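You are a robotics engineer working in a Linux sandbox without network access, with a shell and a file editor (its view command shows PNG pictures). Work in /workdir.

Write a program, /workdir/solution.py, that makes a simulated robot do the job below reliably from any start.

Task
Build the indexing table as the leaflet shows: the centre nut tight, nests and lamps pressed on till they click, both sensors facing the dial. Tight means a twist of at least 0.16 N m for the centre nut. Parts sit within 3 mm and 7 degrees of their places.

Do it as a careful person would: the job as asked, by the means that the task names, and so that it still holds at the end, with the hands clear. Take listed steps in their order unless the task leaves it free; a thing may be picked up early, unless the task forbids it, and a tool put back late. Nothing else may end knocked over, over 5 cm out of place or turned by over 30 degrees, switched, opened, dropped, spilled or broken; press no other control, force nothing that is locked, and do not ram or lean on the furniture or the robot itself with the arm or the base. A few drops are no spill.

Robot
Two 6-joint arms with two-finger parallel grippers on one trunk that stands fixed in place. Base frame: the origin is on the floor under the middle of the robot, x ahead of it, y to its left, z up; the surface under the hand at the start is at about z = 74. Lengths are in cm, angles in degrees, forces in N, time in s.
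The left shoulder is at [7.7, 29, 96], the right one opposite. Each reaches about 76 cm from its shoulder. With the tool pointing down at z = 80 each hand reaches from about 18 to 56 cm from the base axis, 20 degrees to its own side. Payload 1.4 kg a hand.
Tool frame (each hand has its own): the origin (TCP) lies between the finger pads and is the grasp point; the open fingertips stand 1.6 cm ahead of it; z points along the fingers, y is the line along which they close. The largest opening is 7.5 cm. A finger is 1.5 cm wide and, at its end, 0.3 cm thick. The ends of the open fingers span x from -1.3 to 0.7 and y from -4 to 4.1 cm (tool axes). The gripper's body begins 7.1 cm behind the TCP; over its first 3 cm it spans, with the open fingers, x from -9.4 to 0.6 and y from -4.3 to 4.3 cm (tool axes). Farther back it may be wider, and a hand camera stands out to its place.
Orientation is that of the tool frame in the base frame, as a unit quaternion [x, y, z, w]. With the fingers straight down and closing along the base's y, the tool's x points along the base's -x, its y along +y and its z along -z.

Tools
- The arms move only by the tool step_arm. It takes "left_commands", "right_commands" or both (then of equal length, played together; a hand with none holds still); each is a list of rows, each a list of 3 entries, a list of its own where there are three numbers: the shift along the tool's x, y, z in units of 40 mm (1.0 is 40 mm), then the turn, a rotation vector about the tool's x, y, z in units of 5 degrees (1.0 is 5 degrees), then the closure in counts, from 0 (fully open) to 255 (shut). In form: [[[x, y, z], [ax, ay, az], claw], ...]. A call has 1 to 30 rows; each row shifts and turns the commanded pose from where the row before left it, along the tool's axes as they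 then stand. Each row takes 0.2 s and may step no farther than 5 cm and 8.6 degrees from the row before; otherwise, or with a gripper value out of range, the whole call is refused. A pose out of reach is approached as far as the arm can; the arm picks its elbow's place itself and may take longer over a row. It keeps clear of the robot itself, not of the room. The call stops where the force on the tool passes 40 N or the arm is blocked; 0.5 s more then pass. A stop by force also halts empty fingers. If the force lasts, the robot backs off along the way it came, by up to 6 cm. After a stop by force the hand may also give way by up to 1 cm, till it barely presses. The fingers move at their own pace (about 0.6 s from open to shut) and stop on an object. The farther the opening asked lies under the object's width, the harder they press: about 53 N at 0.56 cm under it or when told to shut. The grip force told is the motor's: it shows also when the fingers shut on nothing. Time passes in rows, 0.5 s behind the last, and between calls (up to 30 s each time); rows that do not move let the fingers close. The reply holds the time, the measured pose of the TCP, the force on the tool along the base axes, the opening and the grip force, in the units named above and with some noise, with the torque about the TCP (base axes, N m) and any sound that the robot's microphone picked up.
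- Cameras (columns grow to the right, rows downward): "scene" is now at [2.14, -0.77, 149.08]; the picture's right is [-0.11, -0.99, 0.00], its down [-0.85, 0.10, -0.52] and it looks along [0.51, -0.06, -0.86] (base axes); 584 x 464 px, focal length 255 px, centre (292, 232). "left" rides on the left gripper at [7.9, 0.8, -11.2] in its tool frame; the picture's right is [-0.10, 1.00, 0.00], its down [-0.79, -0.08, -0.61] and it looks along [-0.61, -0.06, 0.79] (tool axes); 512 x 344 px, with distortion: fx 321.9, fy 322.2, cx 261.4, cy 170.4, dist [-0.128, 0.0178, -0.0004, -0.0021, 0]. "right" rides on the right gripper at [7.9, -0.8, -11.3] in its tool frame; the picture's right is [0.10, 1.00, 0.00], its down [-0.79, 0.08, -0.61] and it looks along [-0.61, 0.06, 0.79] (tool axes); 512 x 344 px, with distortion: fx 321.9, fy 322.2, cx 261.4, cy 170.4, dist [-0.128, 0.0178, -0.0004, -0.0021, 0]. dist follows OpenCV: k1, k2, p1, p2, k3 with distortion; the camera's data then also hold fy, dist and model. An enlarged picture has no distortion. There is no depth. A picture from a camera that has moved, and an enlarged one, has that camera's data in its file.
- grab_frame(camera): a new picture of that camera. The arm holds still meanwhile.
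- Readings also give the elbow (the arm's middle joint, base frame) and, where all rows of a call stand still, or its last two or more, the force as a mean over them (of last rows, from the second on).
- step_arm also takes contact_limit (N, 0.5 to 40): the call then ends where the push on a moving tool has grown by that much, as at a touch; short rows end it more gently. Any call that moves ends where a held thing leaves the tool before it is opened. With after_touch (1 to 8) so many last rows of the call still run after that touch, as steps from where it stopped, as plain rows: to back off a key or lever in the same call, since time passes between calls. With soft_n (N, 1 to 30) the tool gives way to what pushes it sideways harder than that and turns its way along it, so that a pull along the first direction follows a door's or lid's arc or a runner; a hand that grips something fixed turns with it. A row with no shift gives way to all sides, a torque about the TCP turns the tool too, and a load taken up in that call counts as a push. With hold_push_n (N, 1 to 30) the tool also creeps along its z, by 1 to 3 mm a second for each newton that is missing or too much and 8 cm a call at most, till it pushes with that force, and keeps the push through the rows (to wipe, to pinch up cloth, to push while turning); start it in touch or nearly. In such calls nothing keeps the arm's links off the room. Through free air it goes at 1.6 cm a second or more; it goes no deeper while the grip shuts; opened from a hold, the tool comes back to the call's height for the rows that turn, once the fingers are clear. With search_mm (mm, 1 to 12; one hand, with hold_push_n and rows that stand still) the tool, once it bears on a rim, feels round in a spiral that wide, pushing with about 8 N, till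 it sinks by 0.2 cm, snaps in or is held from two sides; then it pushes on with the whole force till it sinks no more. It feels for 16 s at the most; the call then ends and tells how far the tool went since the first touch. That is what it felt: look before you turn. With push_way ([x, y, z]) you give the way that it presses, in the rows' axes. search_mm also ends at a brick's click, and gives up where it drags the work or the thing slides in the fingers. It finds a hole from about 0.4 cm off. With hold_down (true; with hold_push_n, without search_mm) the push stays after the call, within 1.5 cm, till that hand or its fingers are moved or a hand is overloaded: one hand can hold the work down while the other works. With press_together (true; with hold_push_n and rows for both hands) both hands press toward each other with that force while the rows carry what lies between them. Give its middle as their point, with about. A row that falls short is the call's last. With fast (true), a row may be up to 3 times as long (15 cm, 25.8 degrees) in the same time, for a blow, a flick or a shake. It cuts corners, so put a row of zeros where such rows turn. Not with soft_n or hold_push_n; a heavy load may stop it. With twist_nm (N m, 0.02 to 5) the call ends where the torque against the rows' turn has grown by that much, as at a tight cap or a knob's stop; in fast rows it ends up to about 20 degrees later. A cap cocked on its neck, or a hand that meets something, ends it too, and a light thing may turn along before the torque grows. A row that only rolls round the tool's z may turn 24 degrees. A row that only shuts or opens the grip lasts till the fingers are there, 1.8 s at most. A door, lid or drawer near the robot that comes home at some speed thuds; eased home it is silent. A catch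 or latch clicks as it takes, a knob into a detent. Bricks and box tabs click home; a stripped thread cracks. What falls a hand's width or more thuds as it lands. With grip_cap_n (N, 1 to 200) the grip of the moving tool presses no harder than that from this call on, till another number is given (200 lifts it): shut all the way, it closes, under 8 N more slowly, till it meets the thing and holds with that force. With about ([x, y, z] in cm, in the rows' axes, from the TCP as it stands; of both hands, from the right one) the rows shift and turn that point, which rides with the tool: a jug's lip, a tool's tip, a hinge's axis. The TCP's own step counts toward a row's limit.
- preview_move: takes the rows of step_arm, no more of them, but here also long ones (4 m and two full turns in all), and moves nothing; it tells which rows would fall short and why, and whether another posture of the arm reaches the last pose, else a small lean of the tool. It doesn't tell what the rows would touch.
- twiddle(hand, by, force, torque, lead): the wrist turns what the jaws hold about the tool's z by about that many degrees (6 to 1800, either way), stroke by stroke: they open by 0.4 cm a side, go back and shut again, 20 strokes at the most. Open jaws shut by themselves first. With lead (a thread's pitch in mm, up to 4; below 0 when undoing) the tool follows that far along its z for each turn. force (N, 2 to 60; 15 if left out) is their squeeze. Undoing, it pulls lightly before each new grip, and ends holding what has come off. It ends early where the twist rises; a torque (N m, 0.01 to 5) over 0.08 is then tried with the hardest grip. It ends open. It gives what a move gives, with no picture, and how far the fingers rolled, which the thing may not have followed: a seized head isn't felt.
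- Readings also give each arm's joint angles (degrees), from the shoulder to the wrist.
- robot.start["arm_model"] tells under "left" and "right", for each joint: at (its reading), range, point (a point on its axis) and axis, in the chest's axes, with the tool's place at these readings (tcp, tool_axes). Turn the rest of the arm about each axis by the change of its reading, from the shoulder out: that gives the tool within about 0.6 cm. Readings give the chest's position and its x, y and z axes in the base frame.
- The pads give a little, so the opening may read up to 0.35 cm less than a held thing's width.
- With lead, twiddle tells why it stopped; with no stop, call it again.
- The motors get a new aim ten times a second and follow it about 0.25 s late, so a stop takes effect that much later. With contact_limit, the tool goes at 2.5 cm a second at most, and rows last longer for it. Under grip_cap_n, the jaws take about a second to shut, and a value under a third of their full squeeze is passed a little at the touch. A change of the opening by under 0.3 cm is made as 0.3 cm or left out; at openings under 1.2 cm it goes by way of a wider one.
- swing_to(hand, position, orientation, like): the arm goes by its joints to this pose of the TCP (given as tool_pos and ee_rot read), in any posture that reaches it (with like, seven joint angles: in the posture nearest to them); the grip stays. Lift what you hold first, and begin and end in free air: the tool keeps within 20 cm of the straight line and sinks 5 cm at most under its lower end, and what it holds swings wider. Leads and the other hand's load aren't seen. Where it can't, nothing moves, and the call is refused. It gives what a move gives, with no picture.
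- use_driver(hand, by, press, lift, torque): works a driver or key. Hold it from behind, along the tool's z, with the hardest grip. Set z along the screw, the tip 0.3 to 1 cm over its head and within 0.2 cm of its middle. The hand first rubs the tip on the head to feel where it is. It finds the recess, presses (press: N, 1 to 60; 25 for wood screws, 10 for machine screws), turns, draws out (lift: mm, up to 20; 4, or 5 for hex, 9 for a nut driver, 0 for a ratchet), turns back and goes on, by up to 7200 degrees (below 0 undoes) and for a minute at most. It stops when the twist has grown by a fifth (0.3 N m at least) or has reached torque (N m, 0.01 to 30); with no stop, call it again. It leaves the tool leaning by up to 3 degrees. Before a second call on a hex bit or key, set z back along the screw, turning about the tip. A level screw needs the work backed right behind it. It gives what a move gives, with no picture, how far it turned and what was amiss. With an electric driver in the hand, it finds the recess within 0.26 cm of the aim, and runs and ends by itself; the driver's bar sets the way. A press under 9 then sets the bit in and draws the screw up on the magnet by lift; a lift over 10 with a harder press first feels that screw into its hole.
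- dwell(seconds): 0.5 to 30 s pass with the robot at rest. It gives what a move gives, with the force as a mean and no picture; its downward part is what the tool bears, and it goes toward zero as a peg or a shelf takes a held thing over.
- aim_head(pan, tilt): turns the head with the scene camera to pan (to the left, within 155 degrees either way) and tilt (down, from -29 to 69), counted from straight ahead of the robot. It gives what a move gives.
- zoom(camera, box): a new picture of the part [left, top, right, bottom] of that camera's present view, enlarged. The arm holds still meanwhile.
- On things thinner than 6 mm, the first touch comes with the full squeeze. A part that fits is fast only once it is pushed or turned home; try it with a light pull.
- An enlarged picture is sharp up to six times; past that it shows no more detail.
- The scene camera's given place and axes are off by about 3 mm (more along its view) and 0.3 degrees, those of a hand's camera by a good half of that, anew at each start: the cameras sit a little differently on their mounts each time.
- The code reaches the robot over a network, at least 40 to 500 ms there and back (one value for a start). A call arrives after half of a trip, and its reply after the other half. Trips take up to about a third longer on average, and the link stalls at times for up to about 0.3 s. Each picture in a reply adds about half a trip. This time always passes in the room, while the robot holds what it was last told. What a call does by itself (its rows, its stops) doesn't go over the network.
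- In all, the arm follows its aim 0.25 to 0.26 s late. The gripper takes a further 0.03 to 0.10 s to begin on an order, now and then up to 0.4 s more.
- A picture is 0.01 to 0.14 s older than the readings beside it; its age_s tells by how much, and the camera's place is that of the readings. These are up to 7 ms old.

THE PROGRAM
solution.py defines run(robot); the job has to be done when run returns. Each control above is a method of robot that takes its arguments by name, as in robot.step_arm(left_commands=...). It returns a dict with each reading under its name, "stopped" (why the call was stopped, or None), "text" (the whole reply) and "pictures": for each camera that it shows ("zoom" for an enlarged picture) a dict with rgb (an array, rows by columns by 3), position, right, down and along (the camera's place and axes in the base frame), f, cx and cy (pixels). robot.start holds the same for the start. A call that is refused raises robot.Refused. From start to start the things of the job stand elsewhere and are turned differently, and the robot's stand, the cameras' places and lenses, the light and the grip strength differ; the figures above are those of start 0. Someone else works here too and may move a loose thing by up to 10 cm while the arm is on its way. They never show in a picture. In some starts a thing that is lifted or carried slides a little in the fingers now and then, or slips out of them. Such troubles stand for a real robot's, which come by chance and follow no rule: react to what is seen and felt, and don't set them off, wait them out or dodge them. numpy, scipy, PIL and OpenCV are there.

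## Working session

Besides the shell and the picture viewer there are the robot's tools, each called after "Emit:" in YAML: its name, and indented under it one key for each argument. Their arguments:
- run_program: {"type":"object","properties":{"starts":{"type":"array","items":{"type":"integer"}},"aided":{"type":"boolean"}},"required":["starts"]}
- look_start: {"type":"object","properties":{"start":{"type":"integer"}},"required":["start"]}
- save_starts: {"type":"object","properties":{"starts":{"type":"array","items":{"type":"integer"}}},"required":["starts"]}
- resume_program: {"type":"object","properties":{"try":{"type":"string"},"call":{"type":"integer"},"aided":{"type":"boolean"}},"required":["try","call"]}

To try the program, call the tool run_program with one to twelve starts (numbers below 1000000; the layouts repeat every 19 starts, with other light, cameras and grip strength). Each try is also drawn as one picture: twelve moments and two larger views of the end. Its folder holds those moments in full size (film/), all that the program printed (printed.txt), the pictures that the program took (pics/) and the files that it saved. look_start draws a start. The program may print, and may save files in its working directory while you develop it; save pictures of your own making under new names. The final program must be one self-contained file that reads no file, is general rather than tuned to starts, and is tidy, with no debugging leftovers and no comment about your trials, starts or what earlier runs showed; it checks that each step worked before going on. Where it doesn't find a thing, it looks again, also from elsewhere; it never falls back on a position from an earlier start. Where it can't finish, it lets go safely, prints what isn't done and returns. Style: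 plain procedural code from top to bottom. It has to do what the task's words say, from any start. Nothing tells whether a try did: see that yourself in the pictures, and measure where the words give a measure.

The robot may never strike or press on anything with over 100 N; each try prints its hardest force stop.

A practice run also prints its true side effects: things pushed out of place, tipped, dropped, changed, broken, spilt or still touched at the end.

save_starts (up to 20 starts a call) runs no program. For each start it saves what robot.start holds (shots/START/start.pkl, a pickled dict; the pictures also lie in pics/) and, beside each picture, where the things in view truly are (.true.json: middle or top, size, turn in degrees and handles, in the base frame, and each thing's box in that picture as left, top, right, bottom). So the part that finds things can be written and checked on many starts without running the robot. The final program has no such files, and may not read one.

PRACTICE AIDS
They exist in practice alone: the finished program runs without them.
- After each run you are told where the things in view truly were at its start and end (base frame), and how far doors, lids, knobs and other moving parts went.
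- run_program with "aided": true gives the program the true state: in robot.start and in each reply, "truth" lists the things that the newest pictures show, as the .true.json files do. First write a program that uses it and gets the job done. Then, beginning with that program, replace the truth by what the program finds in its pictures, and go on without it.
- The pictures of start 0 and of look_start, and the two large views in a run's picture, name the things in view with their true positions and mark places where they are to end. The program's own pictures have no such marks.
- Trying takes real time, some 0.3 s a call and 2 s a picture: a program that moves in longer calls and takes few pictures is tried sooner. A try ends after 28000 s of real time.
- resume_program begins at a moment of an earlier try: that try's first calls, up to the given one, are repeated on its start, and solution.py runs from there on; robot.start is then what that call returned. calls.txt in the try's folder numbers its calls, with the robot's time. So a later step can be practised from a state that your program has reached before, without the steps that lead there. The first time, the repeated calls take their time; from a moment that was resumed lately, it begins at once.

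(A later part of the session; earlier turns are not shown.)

```bash
cd /workdir && cat src/3_vision.py src/4_survey.py
```

```text
# ---------------------------------------------------------------- fitting models to pictures

COLOURS = ("red", "orange", "yellow", "green", "blue", "black", "white", "grey", "bench")
BENCH_RGB = np.array([124.0, 140.0, 150.0])


def as_view(picture, gain=1.0):
    """A picture with its camera as a pose, its colours scaled by gain."""
    axes = np.array([picture["right"], picture["down"], picture["along"]], float).T
    return dict(rgb=(np.asarray(picture["rgb"]) * gain).astype(np.float32), f=picture["f"],
                centre=np.array([picture["cx"], picture["cy"]], float),
                pose=frame(picture["position"], Rotation.from_matrix(axes).as_matrix()))


def project(view, points):
    local = apply(inv(view["pose"]), points)
    return local[..., :2] / np.maximum(local[..., 2:], 0.5) * view["f"] + view["centre"]


def on_plane(view, pixels, z):
    pixels = np.asarray(pixels, float)
    rays = np.concatenate([(pixels - view["centre"]) / view["f"], np.ones(pixels.shape[:-1] + (1,))], -1)
    rays = rays @ view["pose"][:3, :3].T
    return view["pose"][:3, 3] + rays * (z - view["pose"][2, 3]) / np.minimum(rays[..., 2:], -1e-3)


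def inside(view, pixels, margin=3):
    size = np.array(view["rgb"].shape[1::-1])
    return ((pixels > margin) & (pixels < size - 1 - margin)).all(-1)


def rim_edges(solid, eye, name):
    """The visible points of a solid's top or foot rim, as rows of place, direction and slop."""
    top = name != "f"
    up, z, bevel = 2 * top - 1, solid["z"][top], solid["bevels"][top]
    outward = solid["outward"]
    over_side = ((eye[:2] - solid["points"]) * outward).sum(1)
    over_end = up * (eye[2] - z)
    side_shows = (over_side > 0) & (solid["z"][1] > solid["z"][0])
    crease = side_shows & (over_end > 0)
    inward = np.where(crease, 0.5, (over_side + over_end > 0) == side_shows)
    return np.c_[solid["points"] - outward * (bevel * inward)[:, None], z - up * bevel * (1 - inward),
                 outward[:, ::-1] * [-1, 1], np.zeros(len(outward)),
                 solid["slop"] + crease * bevel * 0.6][(side_shows | (over_end > 0)) & ~(crease & (name == "T"))]


def side_edges(solid, eye):
    """The visible points of a solid's upright edges, as rows of place, direction and slop."""
    facing = ((eye[:2] - solid["outline"]) * solid["normal"]).sum(1) > 0
    shows = facing | np.roll(facing, 1)
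    corners, slop = solid["outline"][shows], solid["slop"] + 0.03 * (facing & np.roll(facing, 1))[shows]
    if "radius" in solid and len(corners):
        middle = np.degrees(np.arctan2(eye[1], eye[0]))
        half = np.degrees(np.arccos(min(1, solid["radius"] / norm(eye[:2]))))
        corners, slop = arc((0, 0), solid["radius"], middle - half, middle + half, 2), np.full(2, solid["slop"])
    z0, z1 = solid["z"][0] + solid["bevels"][0], solid["z"][1] - solid["bevels"][1]
    count = int(np.clip((z1 - z0) / 0.19, 2, 16))
    heights = np.tile(z0 + (z1 - z0) * (np.arange(count) + 0.5) / count, len(corners))
    return np.c_[np.repeat(corners, count, 0), heights, np.tile([0, 0, 1], (len(heights), 1)), np.repeat(slop, count)]


def model_edges(model, eye):
    """The edge points that face the eye, as rows of place, direction, slop and the solid's index."""
    edges = [np.zeros((0, 8))]
    for index, solid in enumerate(model):
        local = apply(inv(solid["pose"]), eye)
        for name in solid["lines"]:
            rows = side_edges(solid, local) if name == "s" else rim_edges(solid, local, name)
            edges.append(np.c_[apply(solid["pose"], rows[:, :3]), rows[:, 3:6] @ solid["pose"][:3, :3].T,
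                               rows[:, 6], np.full(len(rows), index)])
    return np.vstack(edges)


def hidden(points, eye, solids, grow, owners=-1):
    """Which points lie behind one of the convex solids, grown by so much, other than their own."""
    behind = np.zeros(len(points), bool)
    for index, solid in enumerate(solids):
        if solid["planes"] is None:
            continue
        planes = solid["planes"] @ inv(solid["pose"])
        near = points @ planes[:, :3].T + planes[:, 3] - grow
        far = planes[:, :3] @ eye + planes[:, 3] - grow
        some = np.flatnonzero(~((near > 0) & (far > 0)).any(1) & (owners != index))
        near = near[some]
        crossing = near / np.where(np.abs(near - far) < 1e-9, 1e-9, near - far)
        behind[some] |= np.where(near > 0, crossing, 0).max(1) < np.where(far > 0, crossing, 1).min(1)
    return behind


def visible_edges(view, model, T, blockers):
    """The rows of model_edges that show in a view, their pixels, and their normals in the picture."""
    eye = apply(inv(T), view["pose"][:3, 3])
    edges = model_edges(model, eye)
    edges = edges[inside(view, project(view, apply(T, edges[:, :3])))]
    edges = edges[~hidden(edges[:, :3], eye, model, -0.03, edges[:, 7])]
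    edges = edges[~hidden(apply(T, edges[:, :3]), view["pose"][:3, 3], blockers, 0.08)]
    pixels = project(view, apply(T, edges[:, :3]))
    along = project(view, apply(T, edges[:, :3] + 0.01 * edges[:, 3:6])) - pixels
    return edges, pixels, along[:, ::-1] * [1, -1] / (norm(along)[:, None] + 1e-12)


def edge_offsets(view, pixels, normals, reach):
    """How far along each normal the nearest clear edge lies, and how much it counts."""
    if "soft" not in view:
        view["soft"] = cv2.GaussianBlur(view["rgb"], (0, 0), 0.8)
    steps = np.arange(-reach - 2, reach + 3)
    profile = 0
    for aside in (-1.5, 0, 1.5):
        spots = pixels[:, None] + steps[:, None] * normals[:, None] + aside * normals[:, None, ::-1] * [1, -1]
        profile = profile + cv2.remap(view["soft"], spots.astype(np.float32), None, cv2.INTER_LINEAR,
                                      borderMode=cv2.BORDER_REPLICATE) / 3
    slope = norm(profile[:, 2:] - profile[:, :-2]) / 2
    before, here, after, steps = slope[:, :-2], slope[:, 1:-1], slope[:, 2:], steps[2:-2]
    peaks = (here >= before) & (here > after) & (here > 1.5)
    score = peaks * here / (here + 12) * np.exp(-(steps / reach) ** 2)
    best = np.arange(len(pixels)), score.argmax(1)
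    before, here, after, found = before[best], here[best], after[best], peaks[best]
    offsets = steps[best[1]] + found * 0.5 * (before - after) / np.minimum(before - 2 * here + after, -1e-6)
    return offsets, found * here / (here + 6)


def fit(view, model, T, spread, blockers=(), reaches=(6, 4, 3, 2)):
    """Refines a pose that is known to within spread (three shifts, three turns, in its own axes).

    Gives the pose, the share of the model's edges that the picture bears out, and the
    information matrix of the picture.
    """
    prior, firmness = T, np.asarray(spread, float) ** -2
    for reach in reaches:
        edges, pixels, normals = visible_edges(view, model, T, blockers)
        if len(edges) < 10:
            return dict(pose=prior, share=0.0, info=np.zeros((6, 6)), count=0)
        points = edges[:, :3]
        pixels_per_cm = view["f"] / np.median(norm(apply(T, points) - view["pose"][:3, 3]))
        grain, slop = max(1, pixels_per_cm / 35), edges[:, 6] * pixels_per_cm
        offsets, weights = edge_offsets(view, pixels, normals, int(round(reach * grain)))
        J = np.array([((project(view, apply(nudged(T, 1e-3 * axis), points)) - pixels) * normals).sum(1)
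                      for axis in np.eye(6)]).T / 1e-3
        step = np.zeros(6)
        for scale in np.maximum(reach / np.array([1, 2, 4, 5]), 0.7):
            scale = np.hypot(scale * grain, slop)
            trust = weights / (1 + ((offsets - J @ step) / scale) ** 2) ** 2 / (2 * scale) ** 2
            info = J.T @ (trust[:, None] * J)
            step = np.linalg.solve(info + np.diag(firmness), J.T @ (trust * offsets) - firmness * step_to(prior, T))
        T = nudged(T, step)
    share = np.mean((weights > 0) & (np.abs(offsets - J @ step) < 1.2 * grain + slop))
    return dict(pose=T, share=share, info=info, count=len(points))


def fit_about(view, model, T, pivot, spread, blockers=(), reaches=(6, 4, 3, 2)):
    """A fit whose spread is told in the axes of another pose; also gives the step that this made."""
    found = fit(view, placed(model, inv(pivot) @ T), pivot, spread, blockers, reaches)
    return dict(found, pose=found["pose"] @ inv(pivot) @ T, step=step_to(pivot, found["pose"]))


def colour_classes(rgb):
    """The index in COLOURS of each pixel of a picture that is balanced on the bench."""
    hue, saturation, value = cv2.split(cv2.cvtColor(rgb, cv2.COLOR_RGB2HSV))
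    warmth = (rgb[..., 0] + 1) / (rgb[..., 2] + 1)
    vivid = (saturation > 0.5) & (value * saturation > 32)
    tests = [vivid & ((hue < 13) | (hue > 320)), vivid & (hue < 36), vivid & (hue < 80), vivid & (hue < 185),
             vivid, value < 58, (warmth > 0.92) & (value > 188), warmth > 0.91]
    return np.select(tests, range(len(tests)), len(tests)).astype(np.uint8)


def cropped(view, middle, radius, pixels_per_cm):
    """The part of a view round a point, at a given scale, with maps of its edges and colours."""
    scale = pixels_per_cm * norm(middle - view["pose"][:3, 3]) / view["f"]
    half = int(radius * pixels_per_cm * 1.25) + 8
    shift = half - project(view, middle) * scale
    warp = np.c_[scale * np.eye(2), shift]
    size = (2 * half + 1, 2 * half + 1)
    soft = cv2.GaussianBlur(view["rgb"], (0, 0), 0.4 / scale) if scale < 0.5 else view["rgb"]
    rgb = cv2.warpAffine(soft, warp, size, borderMode=cv2.BORDER_REPLICATE)
    known = cv2.warpAffine(np.ones(view["rgb"].shape[:2], np.uint8), warp, size) > 0
    soft = cv2.GaussianBlur(rgb, (0, 0), 0.7)
    dx, dy = cv2.Sobel(soft, -1, 1, 0) / 8, cv2.Sobel(soft, -1, 0, 1) / 8
    total = np.hypot(norm(dx), norm(dy))
    edges = [(norm(dx * np.cos(a) + dy * np.sin(a)) / (total + 1e-3)) ** 8 * total / (total + 8)
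             for a in np.arange(8) * np.pi / 8]
    classes = colour_classes(rgb)
    colours = [(classes == i) for i in range(len(COLOURS))]
    colours[COLOURS.index("grey")] |= colours[COLOURS.index("white")]
    maps = np.array([cv2.GaussianBlur((m * known).astype(np.float32), (0, 0), 0.8) for m in edges + colours])
    return dict(rgb=rgb, maps=maps, known=known, pose=view["pose"], f=view["f"] * scale,
                centre=view["centre"] * scale + shift)


def faces(corners):
    """The foot, the top and the sides of a prism, from its two rings of corners."""
    sides = np.stack([corners[0], np.roll(corners[0], 1, 0), np.roll(corners[1], 1, 0), corners[1]], 1)
    return [corners[0], corners[1], *sides]


def paint(canvas, corners, value, convex):
    corners = np.round(np.clip(corners, -3000, 3000) * 16).astype(np.int32)
    for polygon in [cv2.convexHull(corners.reshape(-1, 2))] if convex else faces(corners):
        cv2.fillPoly(canvas, [np.ascontiguousarray(polygon)], value, shift=4)


def silhouette(view, model, T):
    """For each pixel 1 + the index of the colour that the model has there; 255 for any, 0 for none."""
    canvas = np.zeros(view["rgb"].shape[:2], np.uint8)
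    for solid in model:
        value = COLOURS.index(solid["colour"]) + 1 if solid["colour"] else 255
        paint(canvas, project(view, apply(T @ solid["pose"], solid["corners"])), value, solid["planes"] is not None)
    return canvas


def match(crop, model, T, reach, blockers=()):
    """Slides the model's edges and colours over a crop; gives the best score and the pixel shift."""
    _, pixels, normals = visible_edges(crop, model, T, blockers)
    pixels = np.round(pixels).astype(int)
    keep = crop["known"][pixels[:, 1], pixels[:, 0]]
    if keep.sum() < 10:
        return 0.0, np.zeros(2)
    layers = np.round(np.arctan2(normals[keep, 1], normals[keep, 0]) / np.pi * 8).astype(int) % 8
    groups = [(layers, pixels[keep, 1], pixels[keep, 0], 1.0)]
    labels = silhouette(crop, model, T)
    free = crop["known"] & (silhouette(crop, blockers, np.eye(4)) == 0)
    rows, columns = np.nonzero((labels > 0) & (labels < 255) & free)
    if len(rows):
        layers = labels[rows, columns].astype(int) + 7
        groups.append((layers, rows, columns, 0.5))
        around = cv2.dilate(labels, np.ones((7, 7), np.uint8)) > 0
        rows, columns = np.nonzero(around & (labels == 0) & free)
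        groups.append((np.full(len(rows), np.bincount(layers).argmax()), rows, columns, -0.5))
    padded = np.pad(crop["maps"], ((0, 0), (reach, reach), (reach, reach)))
    windows = np.lib.stride_tricks.sliding_window_view(padded, (2 * reach + 1,) * 2, (1, 2))
    score = 0
    for layers, rows, columns, weight in groups:
        pick = np.linspace(0, len(rows) - 1, min(len(rows), 250)).astype(int)
        score = score + weight * windows[layers[pick], rows[pick], columns[pick]].sum(0) / max(len(pick), 1)
    row, column = np.unravel_index(score.argmax(), score.shape)
    return float(score.max()), np.array([column, row]) - reach


def extent(model):
    """The middle of a model and the radius of a ball round it."""
    corners = np.vstack([apply(solid["pose"], solid["corners"]).reshape(-1, 3) for solid in model])
    middle = (corners.min(0) + corners.max(0)) / 2
    return middle, norm(corners - middle).max()


def search(view, model, guesses, radius, blockers=(), pixels_per_cm=8):
    """The best of the guessed poses, each slid sideways by up to radius, and its score."""
    middle, size = extent(model)
    crop = cropped(view, guesses[0][:3, 3], norm(middle) + size + radius, pixels_per_cm)
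    best, best_score = guesses[0], 0.0
    for T in guesses:
        score, shift = match(crop, model, T, int(radius * pixels_per_cm), blockers)
        if score > best_score:
            point = apply(T, middle)
            best, best_score = frame(on_plane(crop, project(crop, point) + shift, point[2]) - point) @ T, score
    return best, best_score


# ---------------------------------------------------------------- surveying the bench

BENCH = [prism(rectangle(65, 130), 0, 0, "bench", lines="t")]
LEAFLET = [prism(rectangle(29.7, 42.0), -0.5, 0, "grey", frame((0, 0, 0.3), rot("y", -59)) @ flat(14.85), "t")]


def bench_gain(view):
    """Factors that give the bench top its standard colour."""
    x, y = np.meshgrid(np.arange(30, 70.0), np.arange(-55, 55.0))
    pixels = project(view, np.c_[x.ravel(), y.ravel(), np.full(x.size, BENCH_Z)])
    columns, rows = pixels[inside(view, pixels)].astype(int).T
    return BENCH_RGB / np.median(view["rgb"][rows, columns], 0)


def stitched(views):
    """One view from enlarged pieces of the same picture."""
    centre = np.max([view["centre"] for view in views], 0)
    corners = [np.round(centre - view["centre"]).astype(int) for view in views]
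    height, width = views[0]["rgb"].shape[:2]
    rgb = np.zeros((*(np.max(corners, 0)[::-1] + (height, width)), 3), np.float32)
    for view, (left, top) in zip(views, corners):
        rgb[top:top + height, left:left + width] = view["rgb"]
    return dict(rgb=rgb, f=views[0]["f"], centre=centre, pose=views[0]["pose"])


def find_base(view):
    guesses = [flat(46, 0, PLATE_Z, yaw) for yaw in range(-20, 21, 4)]
    pose, _ = search(view, BASE, guesses, 24, pixels_per_cm=2.5)
    pose, _ = search(view, BASE, [pose @ flat(yaw=yaw) for yaw in (-2, -1, 0, 1, 2)], 2, pixels_per_cm=5)
    return fit(view, BASE, pose, (2, 2, 1, 0.3, 0.3, 3), reaches=(12, 8, 5, 3, 3))


def find_leaflet(view, base):
    guesses = [base @ flat(27, 0, -PLATE_HEIGHT, yaw) for yaw in range(-20, 21, 2)]
    pose, _ = search(view, LEAFLET, guesses, 16, placed(BASE, base), pixels_per_cm=2.5)
    return fit(view, LEAFLET, pose, (2, 2, 0.3, 0.3, 2, 3))


def find_bench(view, base):
    return search(view, BENCH, [base @ flat(13.5, -2, -PLATE_HEIGHT)], 15, pixels_per_cm=1.5)[0]


def colour_spots(view, mask):
    """The pixels deepest inside the patches of a mask, a part's width apart."""
    depth = cv2.distanceTransform(cv2.medianBlur(mask.astype(np.uint8), 5), cv2.DIST_L2, 3)
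    pixels_per_cm = view["f"] / 85
    spots = []
    while depth.max() > 0.28 * pixels_per_cm and len(spots) < 30:
        row, column = np.unravel_index(depth.argmax(), depth.shape)
        spots.append((column, row))
        cv2.circle(depth, (int(column), int(row)), int(depth.max() * 1.2 + 1.5 * pixels_per_cm), 0, -1)
    return spots


def main_colour(kind):
    colours = [solid["colour"] for solid in KINDS[kind]["model"]]
    return next((colour for colour in colours if colour not in (None, "black")), "black")


def yaws_of(kind, step=10):
    return np.arange(0, KINDS[kind]["turn"] or step, step)


def locate(view, kind, guesses, radius, blockers, height_spread=0.03):
    """Searches near the guesses for a part that rests there; gives its fit and a score."""
    model = KINDS[kind]["model"]
    pose, _ = search(view, model, guesses, radius, blockers)
    spread = (0.5, 0.5, height_spread, 0.1, 0.1, 8 if KINDS[kind]["turn"] else 0.01)
    found = fit(view, model, pose, spread, blockers)
    found["score"] = search(view, model, [found["pose"]], 0.15, blockers)[1] + found["share"] - 1
    return found


def find_parts(view, wanted, bench, fixed):
    """Finds on the bench as many of each kind as are wanted; gives a list of (kind, pose)."""
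    free = silhouette(view, BENCH, bench) > 0
    free &= cv2.dilate(silhouette(view, fixed, np.eye(4)), np.ones((7, 7), np.uint8)) == 0
    classes = colour_classes(cv2.GaussianBlur(view["rgb"], (0, 0), 1.0))
    parts, blockers = [], list(fixed)
    for kind in (kind for kind in KINDS if kind in wanted):
        model = KINDS[kind]["model"]
        middle, size = extent(model)
        shades = [COLOURS.index(c) for c in (("grey", "white") if main_colour(kind) == "grey" else [main_colour(kind)])]
        height = 5.5 if kind == "post" else middle[2]
        found = []
        for spot in colour_spots(view, free & np.isin(classes, shades)):
            x, y, _ = on_plane(view, spot, BENCH_Z + height)
            guesses = [flat(x, y, BENCH_Z, yaw) for yaw in yaws_of(kind)]
            found.append(locate(view, kind, guesses, 0.5 * size + 0.5, blockers))
        taken = []
        for best in sorted(found, key=lambda f: -f["score"]):
            apart = all(norm(best["pose"][:2, 3] - pose[:2, 3]) > 2.5 for pose in taken)
            if apart and len(taken) < wanted.count(kind) and best["score"] > 0.35:
                taken.append(best["pose"])
                parts.append((kind, best["pose"]))
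                blockers += placed(model, best["pose"])
                free &= cv2.dilate(silhouette(view, model, best["pose"]), np.ones((5, 5), np.uint8)) == 0
    return parts


def park(job, arm):
    """Takes a hand out of the head camera's way."""
    side = SIDES[arm.hand]
    pose = frame((14, 58 * side, 101), tool_turn(60 * side, 0))
    if norm(tool_pose(arm)[:3, 3] - pose[:3, 3]) < 3:
        return
    if job.base is None:
        follow(job, arm, forward(arm.hand, np.linspace(arm.motors, inverse(arm.hand, pose)[0], 20)))
    else:
        travel(job, arm, pose)


def bench_pictures(job):
    """The head camera's whole view, and its view of the bench enlarged four times."""
    for arm in job.arms.values():
        park(job, arm)
    picture = job.robot.grab_frame(camera="scene")["pictures"]["scene"]
    gain = bench_gain(as_view(picture))
    wide = as_view(picture, gain)
    size = np.array(wide["rgb"].shape[1::-1])
    piece = size // 4
    corners = project(wide, [(x, y, z) for x in (20, 86) for y in (-74, 74) for z in (BENCH_Z, BENCH_Z + 7)])
    low, high = np.clip(corners.min(0), 0, size), np.clip(corners.max(0), 0, size)
    starts = [np.linspace(a, b - n, int(np.ceil((b - a) / (n - 2)))).astype(int) for a, b, n in zip(low, high, piece)]
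    boxes = [np.r_[left, top, (left, top) + piece].tolist() for left in starts[0] for top in starts[1]]
    close = stitched([as_view(job.robot.zoom(camera="scene", box=box)["pictures"]["zoom"], gain) for box in boxes])
    return wide, close
```

```bash
cd /workdir && cat src/5_arms.py
```

```text
# ---------------------------------------------------------------- the arms

SIDES = {"left": 1, "right": -1}
UPPER_ARM = 26.4
FOREARM = np.array([-6, 0, 24.5])
WRIST = 7.4
HAND = np.array([4.4, 0, 16.63])
FULL_STRETCH = UPPER_ARM + norm(FOREARM)
JOINT_RANGE = np.array([[-145, -88, 2, -88, -88, -118], [145, 118, 175, 88, 88, 118]])
STIFFNESS = np.radians([80, 80, 80, 10, 10, 10])            # N m for each degree that a joint is off its aim
FRICTION = np.array([0.18, 0.7, 0.4, 0.33, 0.27, 0.25])    # how far a moving joint trails its aim
BACKLASH = np.array([0.14, 0, 0, 0, 0.05, 0.05])
SHAKE = np.r_[np.linspace(2.0, 0.45, 12) * (-1) ** np.arange(1, 13), 0]    # in units of friction
OPENING = 7.5
PAD = np.array([0.07, 0, 1.1])     # the middle of the fingertips' pads in the tool frame

# An arm's errors: six joint offsets, a shift of the shoulder, three sags, six of the camera's mount.
USUAL_ERRORS = np.r_[np.zeros(9), 0.2, 0.25, 0.05, np.zeros(6)]
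ERROR_SPREAD = np.r_[0.6, 0.6, 0.6, 3, 3, 4, 1, 1, 0.5, [0.12] * 3, [0.12] * 3, [0.17] * 3]


def shoulder(hand):
    return np.array([6, 30 * SIDES[hand], 96.0])


def forward(hand, joints):
    """The tool's pose at these joint angles; a list of them gives a stack of poses."""
    swing, lift, elbow, pitch, yaw, roll = np.asarray(joints, float).T
    wrist = rot("y", lift + elbow + pitch)
    R = wrist @ rot("x", yaw) @ rot("z", roll)
    place = [2, 0, 0] + rot("y", lift)[..., 2] * UPPER_ARM + rot("y", lift + elbow) @ FOREARM
    return frame(shoulder(hand), rot("z", swing)) @ frame(place + wrist[..., 2] * WRIST + R @ HAND, R)


def inverse(hand, T):
    """The joint angles for a pose or a stack of poses, and how far the arm has to stretch."""
    x, y, z = (T[..., :3, 3] - T[..., :3, :3] @ HAND - shoulder(hand)).T
    swing = np.degrees(np.arctan2(y, x))
    R = rot("z", -swing) @ T[..., :3, :3]
    pitch = np.arctan2(R[..., 0, 2], R[..., 2, 2]) % (2 * np.pi)
    out, up = np.hypot(x, y) - 2 - WRIST * np.sin(pitch), z - WRIST * np.cos(pitch)
    stretch, fore = np.hypot(out, up), norm(FOREARM)
    bend = np.arccos(np.clip((stretch ** 2 - UPPER_ARM ** 2 - fore ** 2) / (2 * UPPER_ARM * fore), -1, 0.99))
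    lift = np.arctan2(out, up) - np.arctan2(fore * np.sin(bend), UPPER_ARM + fore * np.cos(bend))
    elbow = bend + np.arctan2(-FOREARM[0], FOREARM[2])
    rest = [lift, elbow, pitch - lift - elbow, -np.arcsin(R[..., 1, 2]), np.arctan2(R[..., 1, 0], R[..., 1, 1])]
    return np.stack([swing, *np.degrees(rest)], -1), stretch


def tool_turn(yaw, tilt):
    """Fingers down and closing level, leaning by tilt toward the bearing yaw."""
    return rot("z", yaw) @ rot("y", -np.asarray(tilt, float)) @ np.diag([-1.0, 1, -1])


def joint_errors(errors, joints):
    """What the true joint angles have beyond the motors': offsets, and sag under the arm's weight."""
    angles = np.radians(np.cumsum(joints[..., 1:4], -1) + [0, -13.8, 0])
    levers = np.cumsum((np.sin(angles) * [2.6, 2.5, 1.5])[..., ::-1], -1)[..., ::-1] - [4, 2.5, 0.4]
    extra = np.zeros(joints.shape)
    extra[..., 1:4] = levers * errors[9:12]
    return errors[:6] + extra


def true_pose(arm, joints, errors):
    return frame(errors[6:9]) @ forward(arm.hand, joints + joint_errors(errors, joints))


def tool_pose(arm):
    return true_pose(arm, arm.motors + arm.slack, arm.errors)


def camera_pose(arm):
    return tool_pose(arm) @ nudged(arm.mount, arm.errors[12:])


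def read_pose(hand, reply):
    return frame(reply[hand + "_tool_pos"], Rotation.from_quat(reply[hand + "_ee_rot"]).as_matrix())


def read_joints(hand, reply):
    """The motors' angles, refined by the finer reading of the tool's pose."""
    told = np.delete(reply[hand + "_joint angles"], 2) - [0, 0, 0, 0, 90, 0]
    joints = told * np.where([1, 0, 0, 0, 1, 1], -SIDES[hand], 1)
    pose, *others = forward(hand, joints + np.vstack([np.zeros(6), 0.1 * np.eye(6)]))
    weights = np.repeat([3, 1], 3)
    slopes = np.array([weights * step_to(pose, other) / 0.1 for other in others])
    miss = weights * step_to(pose, read_pose(hand, reply))
    return joints + np.linalg.solve(slopes @ slopes.T + np.eye(6), slopes @ miss)


def new_arm(hand, start):
    motors, gap = read_joints(hand, start), start[hand + "_finger_gap"]
    return SimpleNamespace(hand=hand, motors=motors, aim=motors, slack=np.zeros(6), droop=np.zeros(6),
                           mount=inv(read_pose(hand, start)) @ as_view(start["pictures"][hand])["pose"],
                           errors=USUAL_ERRORS, sightings=[], gap=gap, asked_gap=gap, gain=1.0, load=None, hold=None)


def take_readings(job, reply):
    for arm in job.arms.values():
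        motors = read_joints(arm.hand, reply)
        arm.slack = np.clip(arm.slack - (motors - arm.motors), -BACKLASH, BACKLASH)
        arm.motors, arm.gap = motors, reply[arm.hand + "_finger_gap"]
    return reply


def stay(job, arm):
    """Tells an arm to be where it is, so that its aim is known."""
    pose, arm.aim = forward(arm.hand, arm.motors), arm.motors
    with suppress(job.robot.Refused):
        take_readings(job, job.robot.swing_to(hand=arm.hand, position=pose[:3, 3].tolist(),
                                              orientation=Rotation.from_matrix(pose[:3, :3]).as_quat().tolist()))


def play(job, arm, aims, **options):
    """Plays one row for each of these joint angles, until they end or are stopped."""
    poses = forward(arm.hand, np.vstack([arm.aim, aims]))
    closure = int(round(255 * (1 - arm.asked_gap / OPENING)))
    rows = [[(step[:3] / 4).tolist(), (step[3:] / 5).tolist(), closure] for step in map(step_to, poses, poses[1:])]
    arm.aim = aims[-1]
    for first in range(0, len(rows), 30):
        reply = take_readings(job, job.robot.step_arm(**{arm.hand + "_commands": rows[first:first + 30]}, **options))
        if reply["stopped"]:
            stay(job, arm)
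            break
    return reply


def paced(arm, aims, pace):
    """Aims along the same way, at most pace apart, with a soft start and end."""
    aims = np.vstack([arm.aim, aims])
    poses = forward(arm.hand, aims)
    steps = np.array(list(map(step_to, poses, poses[1:])))
    effort = np.r_[0, np.cumsum(np.maximum(norm(steps[:, :3]) / pace, norm(steps[:, 3:]) / 7.5) + 1e-6)]
    count = int(np.ceil(effort[-1])) + 1
    speed = np.minimum(np.minimum(np.arange(count), np.arange(count)[::-1]) + 1, 2.0)
    marks = np.cumsum(speed) / speed.sum() * effort[-1]
    return np.array([np.interp(marks, effort, angles) for angles in aims.T]).T


def motor_angles(arm, poses):
    """Where the motors stand when the true tool is at these poses."""
    joints = inverse(arm.hand, frame(-arm.errors[6:9]) @ np.array(poses))[0]
    return np.clip(joints - joint_errors(arm.errors, joints), *(JOINT_RANGE + [[2], [-2]]))


def levers(arm, point):
    """The torque at each joint for a unit of force (N) at a point and of twist (N m), by base axes."""
    poses = true_pose(arm, arm.motors + np.vstack([np.zeros(6), 0.01 * np.eye(6)]), arm.errors)
    moves = poses[1:] @ inv(poses[0])
    shifts = (moves[:, :3, :3] @ point + moves[:, :3, 3] - point) / 100
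    return np.c_[shifts, Rotation.from_matrix(moves[:, :3, :3]).as_rotvec()] / np.radians(0.01)


def pushing(arm, point, newtons):
    """By how much the aim has to lie beyond the joints to press straight down at a point."""
    return -newtons * levers(arm, point)[:, 2] / STIFFNESS


def follow(job, arm, poses, pace=4.0):
    """Leads the true tool through poses, aiming ahead of each joint by its friction."""
    reached, way, aims = arm.motors + arm.slack, np.zeros(6), []
    for goal in motor_angles(arm, poses):
        moving = np.abs(goal - reached) > 0.05
        reached, way = np.where(moving, goal, reached), np.where(moving, np.sign(goal - reached), way)
        aims.append(reached + arm.droop + way * (FRICTION + BACKLASH))
    return play(job, arm, paced(arm, aims, pace))


def line(start, end):
    """Poses on the straight way to end, about a centimetre apart."""
    step = step_to(start, end)
    count = int(max(norm(step[:3]), norm(step[3:]) / 4)) + 1
    return [nudged(start, step * share) for share in np.arange(1, count + 1) / count]


def move(job, arm, goal, pace=2.0):
    return follow(job, arm, line(tool_pose(arm), goal), pace)


def ease(job, arm, start, goal):
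    """A short and exact move: a fading shake frees the joints of their friction and play."""
    ends = motor_angles(arm, [start, goal])
    shares = np.minimum(1, np.arange(len(SHAKE)) / 8)
    aims = ends[0] + shares[:, None] * (ends[1] - ends[0]) + SHAKE[:, None] * (FRICTION + BACKLASH) * [1, 1, 1, -1, 1, 1]
    reply = play(job, arm, aims + arm.droop)
    arm.slack = np.zeros(6)
    return reply


def settle(job, arm, goal):
    """Eases to a pose in free air, and notes by how much the joints rest off their aim there."""
    start = tool_pose(arm)
    start[:2, 3] = goal[:2, 3]
    if not ease(job, arm, start, goal)["stopped"]:
        arm.droop = np.clip(arm.aim - arm.motors, -1.2, 1.2)


def set_gap(job, arm, gap, **options):
    arm.asked_gap = min(gap, OPENING)
    return play(job, arm, [arm.aim], **options)


# ---------------------------------------------------------------- the gripper and its camera

def hull(corners):
    corners = np.array(corners, float)
    planes = np.unique(ConvexHull(corners).equations.round(6), axis=0)
    return dict(corners=corners, planes=planes, pose=np.eye(4), colour=None)


def box(xs, ys, zs):
    return hull([(x, y, z) for x in xs for y in ys for z in zs])


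def finger(side):
    """A finger whose inner face lies at y = 0."""
    sections = [(1.7, -0.55, 0.3), (-1, -3.1, 0.9), (-3.7, -5.8, 1.9), (-5.3, -7.4, 2.5)]
    return hull([(x, side * y, z) for z, back, thick in sections for x in (back, 0.7) for y in (0, thick)])


def filling(solids, spacing):
    """Points spread through convex solids."""
    points = []
    for solid in solids:
        corners = apply(solid["pose"], solid["corners"].reshape(-1, 3))
        shares = np.linspace(0, 1, int(norm(np.ptp(corners, axis=0)) / spacing) + 2)[:, None, None, None]
        points.append((corners[:, None] * (1 - shares) + corners[None] * shares).reshape(-1, 3))
    points = np.vstack(points)
    return points[np.unique(np.round(points / spacing), axis=0, return_index=True)[1]]


FINGERS = {side: finger(side) for side in (1, -1)}
BODY = [box((-9.4, 0.7), (-5.5, 5.5), (-7.1, -5.3)), box((-9.4, 0.7), (-4.5, 4.5), (-21, -7.1)),
        box((0.7, 7.5), (-1.5, 1.5), (-13.5, -11)), hull([(x, y, z) for y in (-2.3, 2.3) for x, z in
                                                        ((6.9, -12.2), (9, -10.5), (10.7, -12.6), (8.6, -14.3))])]
FINGER_POINTS = filling([FINGERS[1]], 0.6)
BODY_POINTS = filling(BODY, 1.6)
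SIGHT_LINE = np.vstack([np.linspace((7.9, 0, -11.2), (1.2, y, -0.5), 14) for y in (-1, 0, 1)])


def fingers_at(gap):
    return [dict(FINGERS[side], pose=flat(y=side * gap / 2)) for side in (1, -1)]


def finger_points(gap):
    points = FINGER_POINTS + [0, gap / 2, 0]
    return np.r_[points, points * [1, -1, 1]]


def in_the_way(arm):
    """The solids of a hand that hide things from its camera: the fingers and what they hold."""
    solids = fingers_at(arm.gap)
    if arm.load is not None:
        solids += placed(KINDS[arm.load.kind]["model"], arm.hold)
    return placed(solids, tool_pose(arm))


def hand_view(job, arm, middle=None, radius=None):
    """A picture of the hand's camera: all of it, or enlarged round a ball."""
    wide = job.wide[arm.hand]
    size = np.array(wide["rgb"].shape[1::-1], float)
    centre, half = size / 2, size / 2
    if middle is not None:
        view = dict(wide, pose=camera_pose(arm))
        half = half * np.clip(radius * wide["f"] / norm(middle - view["pose"][:3, 3]) / half[1], 0.25, 1)
        centre = np.clip(project(view, middle), half, size - half)
    picture = job.robot.zoom(camera=arm.hand, box=np.r_[centre - half, centre + half].tolist())["pictures"]["zoom"]
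    return dict(as_view(picture, arm.gain), pose=camera_pose(arm))


def note_sighting(job, arm, found):
    """Keeps a fit of the base plate for the arm's calibration."""
    scatter = np.linalg.inv(found["info"] + 1e-3 * np.eye(6)) + np.diag(np.repeat([0.04, 0.08], 3) ** 2)
    arm.sightings.append((arm.motors + arm.slack, inv(camera_pose(arm)) @ found["pose"],
                          np.linalg.inv(np.linalg.cholesky(scatter))))


def calibrate(job, arm):
    """Fits the arm's errors to all its sightings of the base plate."""
    joints, seen, weights = map(np.array, zip(*arm.sightings))

    def residuals(errors):
        miss = inv(job.base) @ true_pose(arm, joints, errors) @ nudged(arm.mount, errors[12:]) @ seen
        steps = np.c_[miss[:, :3, 3], np.degrees(Rotation.from_matrix(miss[:, :3, :3]).as_rotvec())]
        return np.r_[(weights @ steps[..., None]).ravel(), (errors - USUAL_ERRORS) / ERROR_SPREAD]

    arm.errors = least_squares(residuals, arm.errors, loss="soft_l1", f_scale=2, x_scale=ERROR_SPREAD).x
```

```bash
cd /workdir && cat src/6_plan.py src/7_steps.py
```

```text
# ---------------------------------------------------------------- keeping clear and choosing grips

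CELL = 0.25
GRID_CORNER = np.array([-20, -110.0])
GRID_SHAPE = (880, 520)
TILTS = np.arange(-45, 56, 5)
BEARINGS = np.arange(0, 360, 10)
JAW_PLAY = 1.6      # how much wider than a part the jaws stand while they go round it
HOVER = 3.0
TALLEST = 7.2       # of the loose parts: an empty hand travels above them, wherever they stand


def scenery(job, without=None):
    """The solids of the base plate and of all parts that lie somewhere."""
    solids = placed(BASE, job.base)
    for part in job.parts:
        if part is not without and part.pose is not None:
            solids += placed(KINDS[part.kind]["model"], part.pose)
    return solids


def height_map(job, without=None):
    """The height of whatever stands over each cell of the bench."""
    stairs = [prism(rectangle(2, 43), 0, min(3.4 * (i + 1), 27), None, flat(2 * i + 0.7)) for i in range(9)]
    solids = scenery(job, without) + placed(stairs, job.leaflet)
    shapes = [(apply(solid["pose"], solid["corners"]), solid["planes"] is not None) for solid in solids]
    ground = np.full(GRID_SHAPE, BENCH_Z, np.float32)
    for corners, convex in sorted(shapes, key=lambda shape: shape[0][..., 2].max()):
        paint(ground, (corners[..., :2] - GRID_CORNER) / CELL, float(corners[..., 2].max()), convex)
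    return ground


def widened(ground, margin):
    size = 2 * int(round(margin / CELL)) + 1
    return cv2.dilate(ground, cv2.getStructuringElement(cv2.MORPH_ELLIPSE, (size, size)))


def headroom(ground, poses, points):
    """For each pose, the least height of the points over the ground."""
    world = (poses[:, :3, :3] @ points.T + poses[:, :3, 3:]).astype(np.float32)
    columns = np.clip((world[:, 0] - GRID_CORNER[0]) / CELL + 0.5, 0, GRID_SHAPE[1] - 1).astype(int)
    rows = np.clip((world[:, 1] - GRID_CORNER[1]) / CELL + 0.5, 0, GRID_SHAPE[0] - 1).astype(int)
    return (world[:, 2] - ground[rows, columns]).min(1)


def travel(job, arm, goal):
    """Takes the tool to a pose: straight up, across just over all that is in the way, straight down."""
    start = tool_pose(arm)
    ends = inverse(arm.hand, frame(-arm.errors[6:9]) @ np.array([start, goal]))[0]
    count = int(np.abs(ends[1] - ends[0]).max() / 1.5) + 2
    poses = frame(arm.errors[6:9]) @ forward(arm.hand, np.linspace(*ends, count))
    points = np.r_[finger_points(arm.gap), finger_points(max(arm.gap, arm.asked_gap)), BODY_POINTS]
    if arm.load is not None:
        points = np.r_[points, apply(arm.hold, bulk(arm.load.kind))]
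    ground = widened(height_map(job), 2.0)
    if arm.load is None:
        ground = np.maximum(ground, BENCH_Z + TALLEST)
    lift = np.maximum(0, 1.8 - headroom(ground, poses, points))
    heights = maximum_filter1d(poses[:, 2, 3] + lift, 5, mode="nearest")
    poses[:, 2, 3] = np.minimum(np.maximum.accumulate(heights), np.maximum.accumulate(heights[::-1])[::-1])
    path = line(start, poses[0]) + list(poses) + line(poses[-1], goal)
    return follow(job, arm, path, 4.0 if arm.load is None else 3.0)


def bulk(kind):
    """Points on the outside of a part."""
    return np.vstack([apply(solid["pose"], solid["corners"]).reshape(-1, 3) for solid in KINDS[kind]["model"]])


def grips_of(kind):
    """Tool poses in the part's frame, by tilt and bearing, with the fingertips at the part's grip height."""
    tilt, bearing = np.meshgrid(TILTS, BEARINGS, indexing="ij")
    R = tool_turn(bearing, tilt)
    pad = R @ PAD
    lowest = (R @ FINGERS[1]["corners"].T)[..., 2, :].min(-1)
    return frame(np.stack([-pad[..., 0], -pad[..., 1], KINDS[kind]["tips"] - lowest], -1), R)


def strain(hand, poses):
    """A cost that grows toward the limits of the arm, and is infinite at them."""
    joints, stretch = inverse(hand, poses)
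    room = np.minimum(joints - JOINT_RANGE[0], JOINT_RANGE[1] - joints)
    room = np.c_[room - [5, 5, 5, 5, 5, 8], (FULL_STRETCH - 0.7 - stretch) * 6]
    return np.where(room.min(1) > 0, (np.maximum(0, 1 - room / 15) ** 2).sum(1), np.inf)


def grip_costs(hand, kind, pose, grounds, rise):
    """How awkward each grip is on a part at this pose, coming from so far above."""
    poses = (pose @ grips_of(kind)).reshape(-1, 4, 4)
    cost = np.maximum(strain(hand, poses), strain(hand, raised(poses, rise)))
    cost += np.repeat(np.where(TILTS < 0, TILTS / 25, TILTS / 45) ** 2, len(BEARINGS))
    usable = np.flatnonzero(np.isfinite(cost))
    tight, roomy, wide = grounds
    width = KINDS[kind]["width"]
    fingers = np.r_[finger_points(width), finger_points(width + JAW_PLAY)]
    for ground, points, needed, penalty in ((tight, fingers, 0.1, np.inf), (roomy, BODY_POINTS, 0.6, np.inf),
                                            (roomy, fingers, 0.1, 0.6), (wide, BODY_POINTS, 2.0, 0.6)):
        cost[usable[headroom(ground, poses[usable], points) < needed]] += penalty
    cost[usable[headroom(tight, poses[usable], SIGHT_LINE) < 0]] += 1.5
    return cost.reshape(len(TILTS), len(BEARINGS))


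def askew(kind):
    """For each bearing, by how much the jaws would stand off the part's flats."""
    flats = KINDS[kind]["flats"]
    return np.abs(wrapped(BEARINGS, flats)) if flats else np.zeros(len(BEARINGS))


def cheapest(kind, at_start, at_end):
    """The cost of the best grip that suits both ends of a carry, and its indices at either end."""
    period = KINDS[kind]["turn"] or 10
    alike = (BEARINGS[:, None] - BEARINGS[None]) % period == 0
    total = at_start[:, :, None] + at_end[:, None, :] + np.where(alike, 0, np.inf)
    tilt, first, second = np.unravel_index(total.argmin(), total.shape)
    return total.min(), (tilt, first), (tilt, second)


def free_spots(job, kind, ground):
    """Clear places on the bench, near the robot, where a part can be put down and gripped anew."""
    radius = norm(bulk(kind)[:, :2]).max()
    room = cv2.distanceTransform((ground <= BENCH_Z).astype(np.uint8), cv2.DIST_L2, 5) * CELL - radius
    rows, columns = np.mgrid[0:GRID_SHAPE[0]:4, 0:GRID_SHAPE[1]:4].reshape(2, -1)
    spots = np.c_[np.c_[columns, rows] * CELL + GRID_CORNER, np.full(len(rows), BENCH_Z)]
    edge = (np.array([32.5, 65]) - np.abs(apply(inv(job.bench), spots)[:, :2])).min(1)
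    usable = (edge > radius + 1.5) & (room[rows, columns] > 1.5)
    spots, room = spots[usable], room[rows, columns][usable]
    left, right = (np.abs(norm(spots[:, :2] - shoulder(hand)[:2]) - 38) for hand in SIDES)
    return [spots[(away + 4 * np.maximum(0, 5 - room)).argmin()] for away in (left, right, np.maximum(left, right))]


def plan_carry(job, part, seat, rise):
    """Chooses a hand and a grip that take a part to its seat, or else to a spot from where that works.

    Gives None where nothing works.
    """
    kind, grips = part.kind, grips_of(part.kind)
    ground = height_map(job, without=part)
    grounds = [widened(ground, margin) for margin in (0.25, 0.9, 2.0)]
    square = np.where(askew(kind) > 0, np.inf, 0)
    lying = {hand: grip_costs(hand, kind, part.pose, grounds, HOVER) for hand in SIDES}
    seated = {hand: grip_costs(hand, kind, seat, grounds, rise + HOVER) + square for hand in SIDES}
    plans = []
    for hand in SIDES:
        cost, first, second = cheapest(kind, lying[hand] + square, seated[hand])
        plans.append(SimpleNamespace(cost=cost, hand=hand, part=part, grip=grips[first], spot=None,
                                     turn=flat(yaw=BEARINGS[second[1]] - BEARINGS[first[1]])))
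    for spot in free_spots(job, kind, ground) if min(plan.cost for plan in plans) > 2.0 else ():
        there = {hand: grip_costs(hand, kind, flat(*spot), grounds, HOVER) for hand in SIDES}
        for turn, yaw in enumerate(BEARINGS[BEARINGS < (KINDS[kind]["turn"] or 10)]):
            turned = {hand: np.roll(there[hand], -turn, 1) for hand in SIDES}
            onward = min(cheapest(kind, turned[hand] + square, seated[hand])[0] for hand in SIDES)
            for hand in SIDES:
                loosely = np.where(askew(kind) > 30, np.inf, askew(kind) / 10)
                cost, first, second = cheapest(kind, lying[hand] + loosely, turned[hand])
                plans.append(SimpleNamespace(cost=cost + onward + 1.5, hand=hand, part=part, grip=grips[first],
                                             spot=flat(*spot, yaw), turn=flat(yaw=BEARINGS[second[1]] - BEARINGS[first[1]])))
    best = min(plans, key=lambda plan: plan.cost)
    return best if np.isfinite(best.cost) else None


# ---------------------------------------------------------------- the steps of the leaflet

def leaflet_steps():
    """Each step: the kind of part, the step that it sits on (None: the base plate), its pose on
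    that, how far it slides down, and how it is fastened."""
    def step(name, kind, on, seat, rise, fasten=None):
        return SimpleNamespace(name=name, kind=kind, on=on, seat=seat, rise=rise, fasten=fasten, part=None)

    steps = [step("tall bush", "tall bush", None, flat(), 7.7),
             step("short bush", "short bush", None, flat(0, -7), 3.3),
             step("crank", "crank", None, flat(0, -7, 1.2, -90), 2.1),
             step("star wheel", "star wheel", None, flat(z=1.8), 5.9),
             step("dial", "dial", "star wheel", flat(z=2.6), 3.3),
             step("centre nut", "nut", None, flat(z=6.6), 1.1, "screw")]
    stations = {"blue": 90, "green": 0, "yellow": -90, "red": 180}
    steps += [step("nest for " + shade, "nest", "dial", flat(yaw=yaw) @ flat(5.35, 0, 0.6), 0.6, "click")
              for shade, yaw in stations.items()]
    steps += [step(shade + " workpiece", shade + " workpiece", "nest for " + shade, flat(z=0.8), 1.1)
              for shade in stations]
    posts = {"left": flat(0, 9.6, 0, -90), "far": flat(9.6, 0, 0, 180)}
    steps += [step(side + " post", "post", None, seat, 1.5) for side, seat in posts.items()]
    steps += [step(side + " sensor", "sensor", side + " post", flat(z=6.2), 1.0) for side in posts]
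    steps += [step("green lamp", "green lamp", None, flat(8.5, -12.5, 1.4), 0.7, "click"),
              step("red lamp", "red lamp", "green lamp", flat(z=3.25), 0.75, "click")]
    return {entry.name: entry for entry in steps}
```

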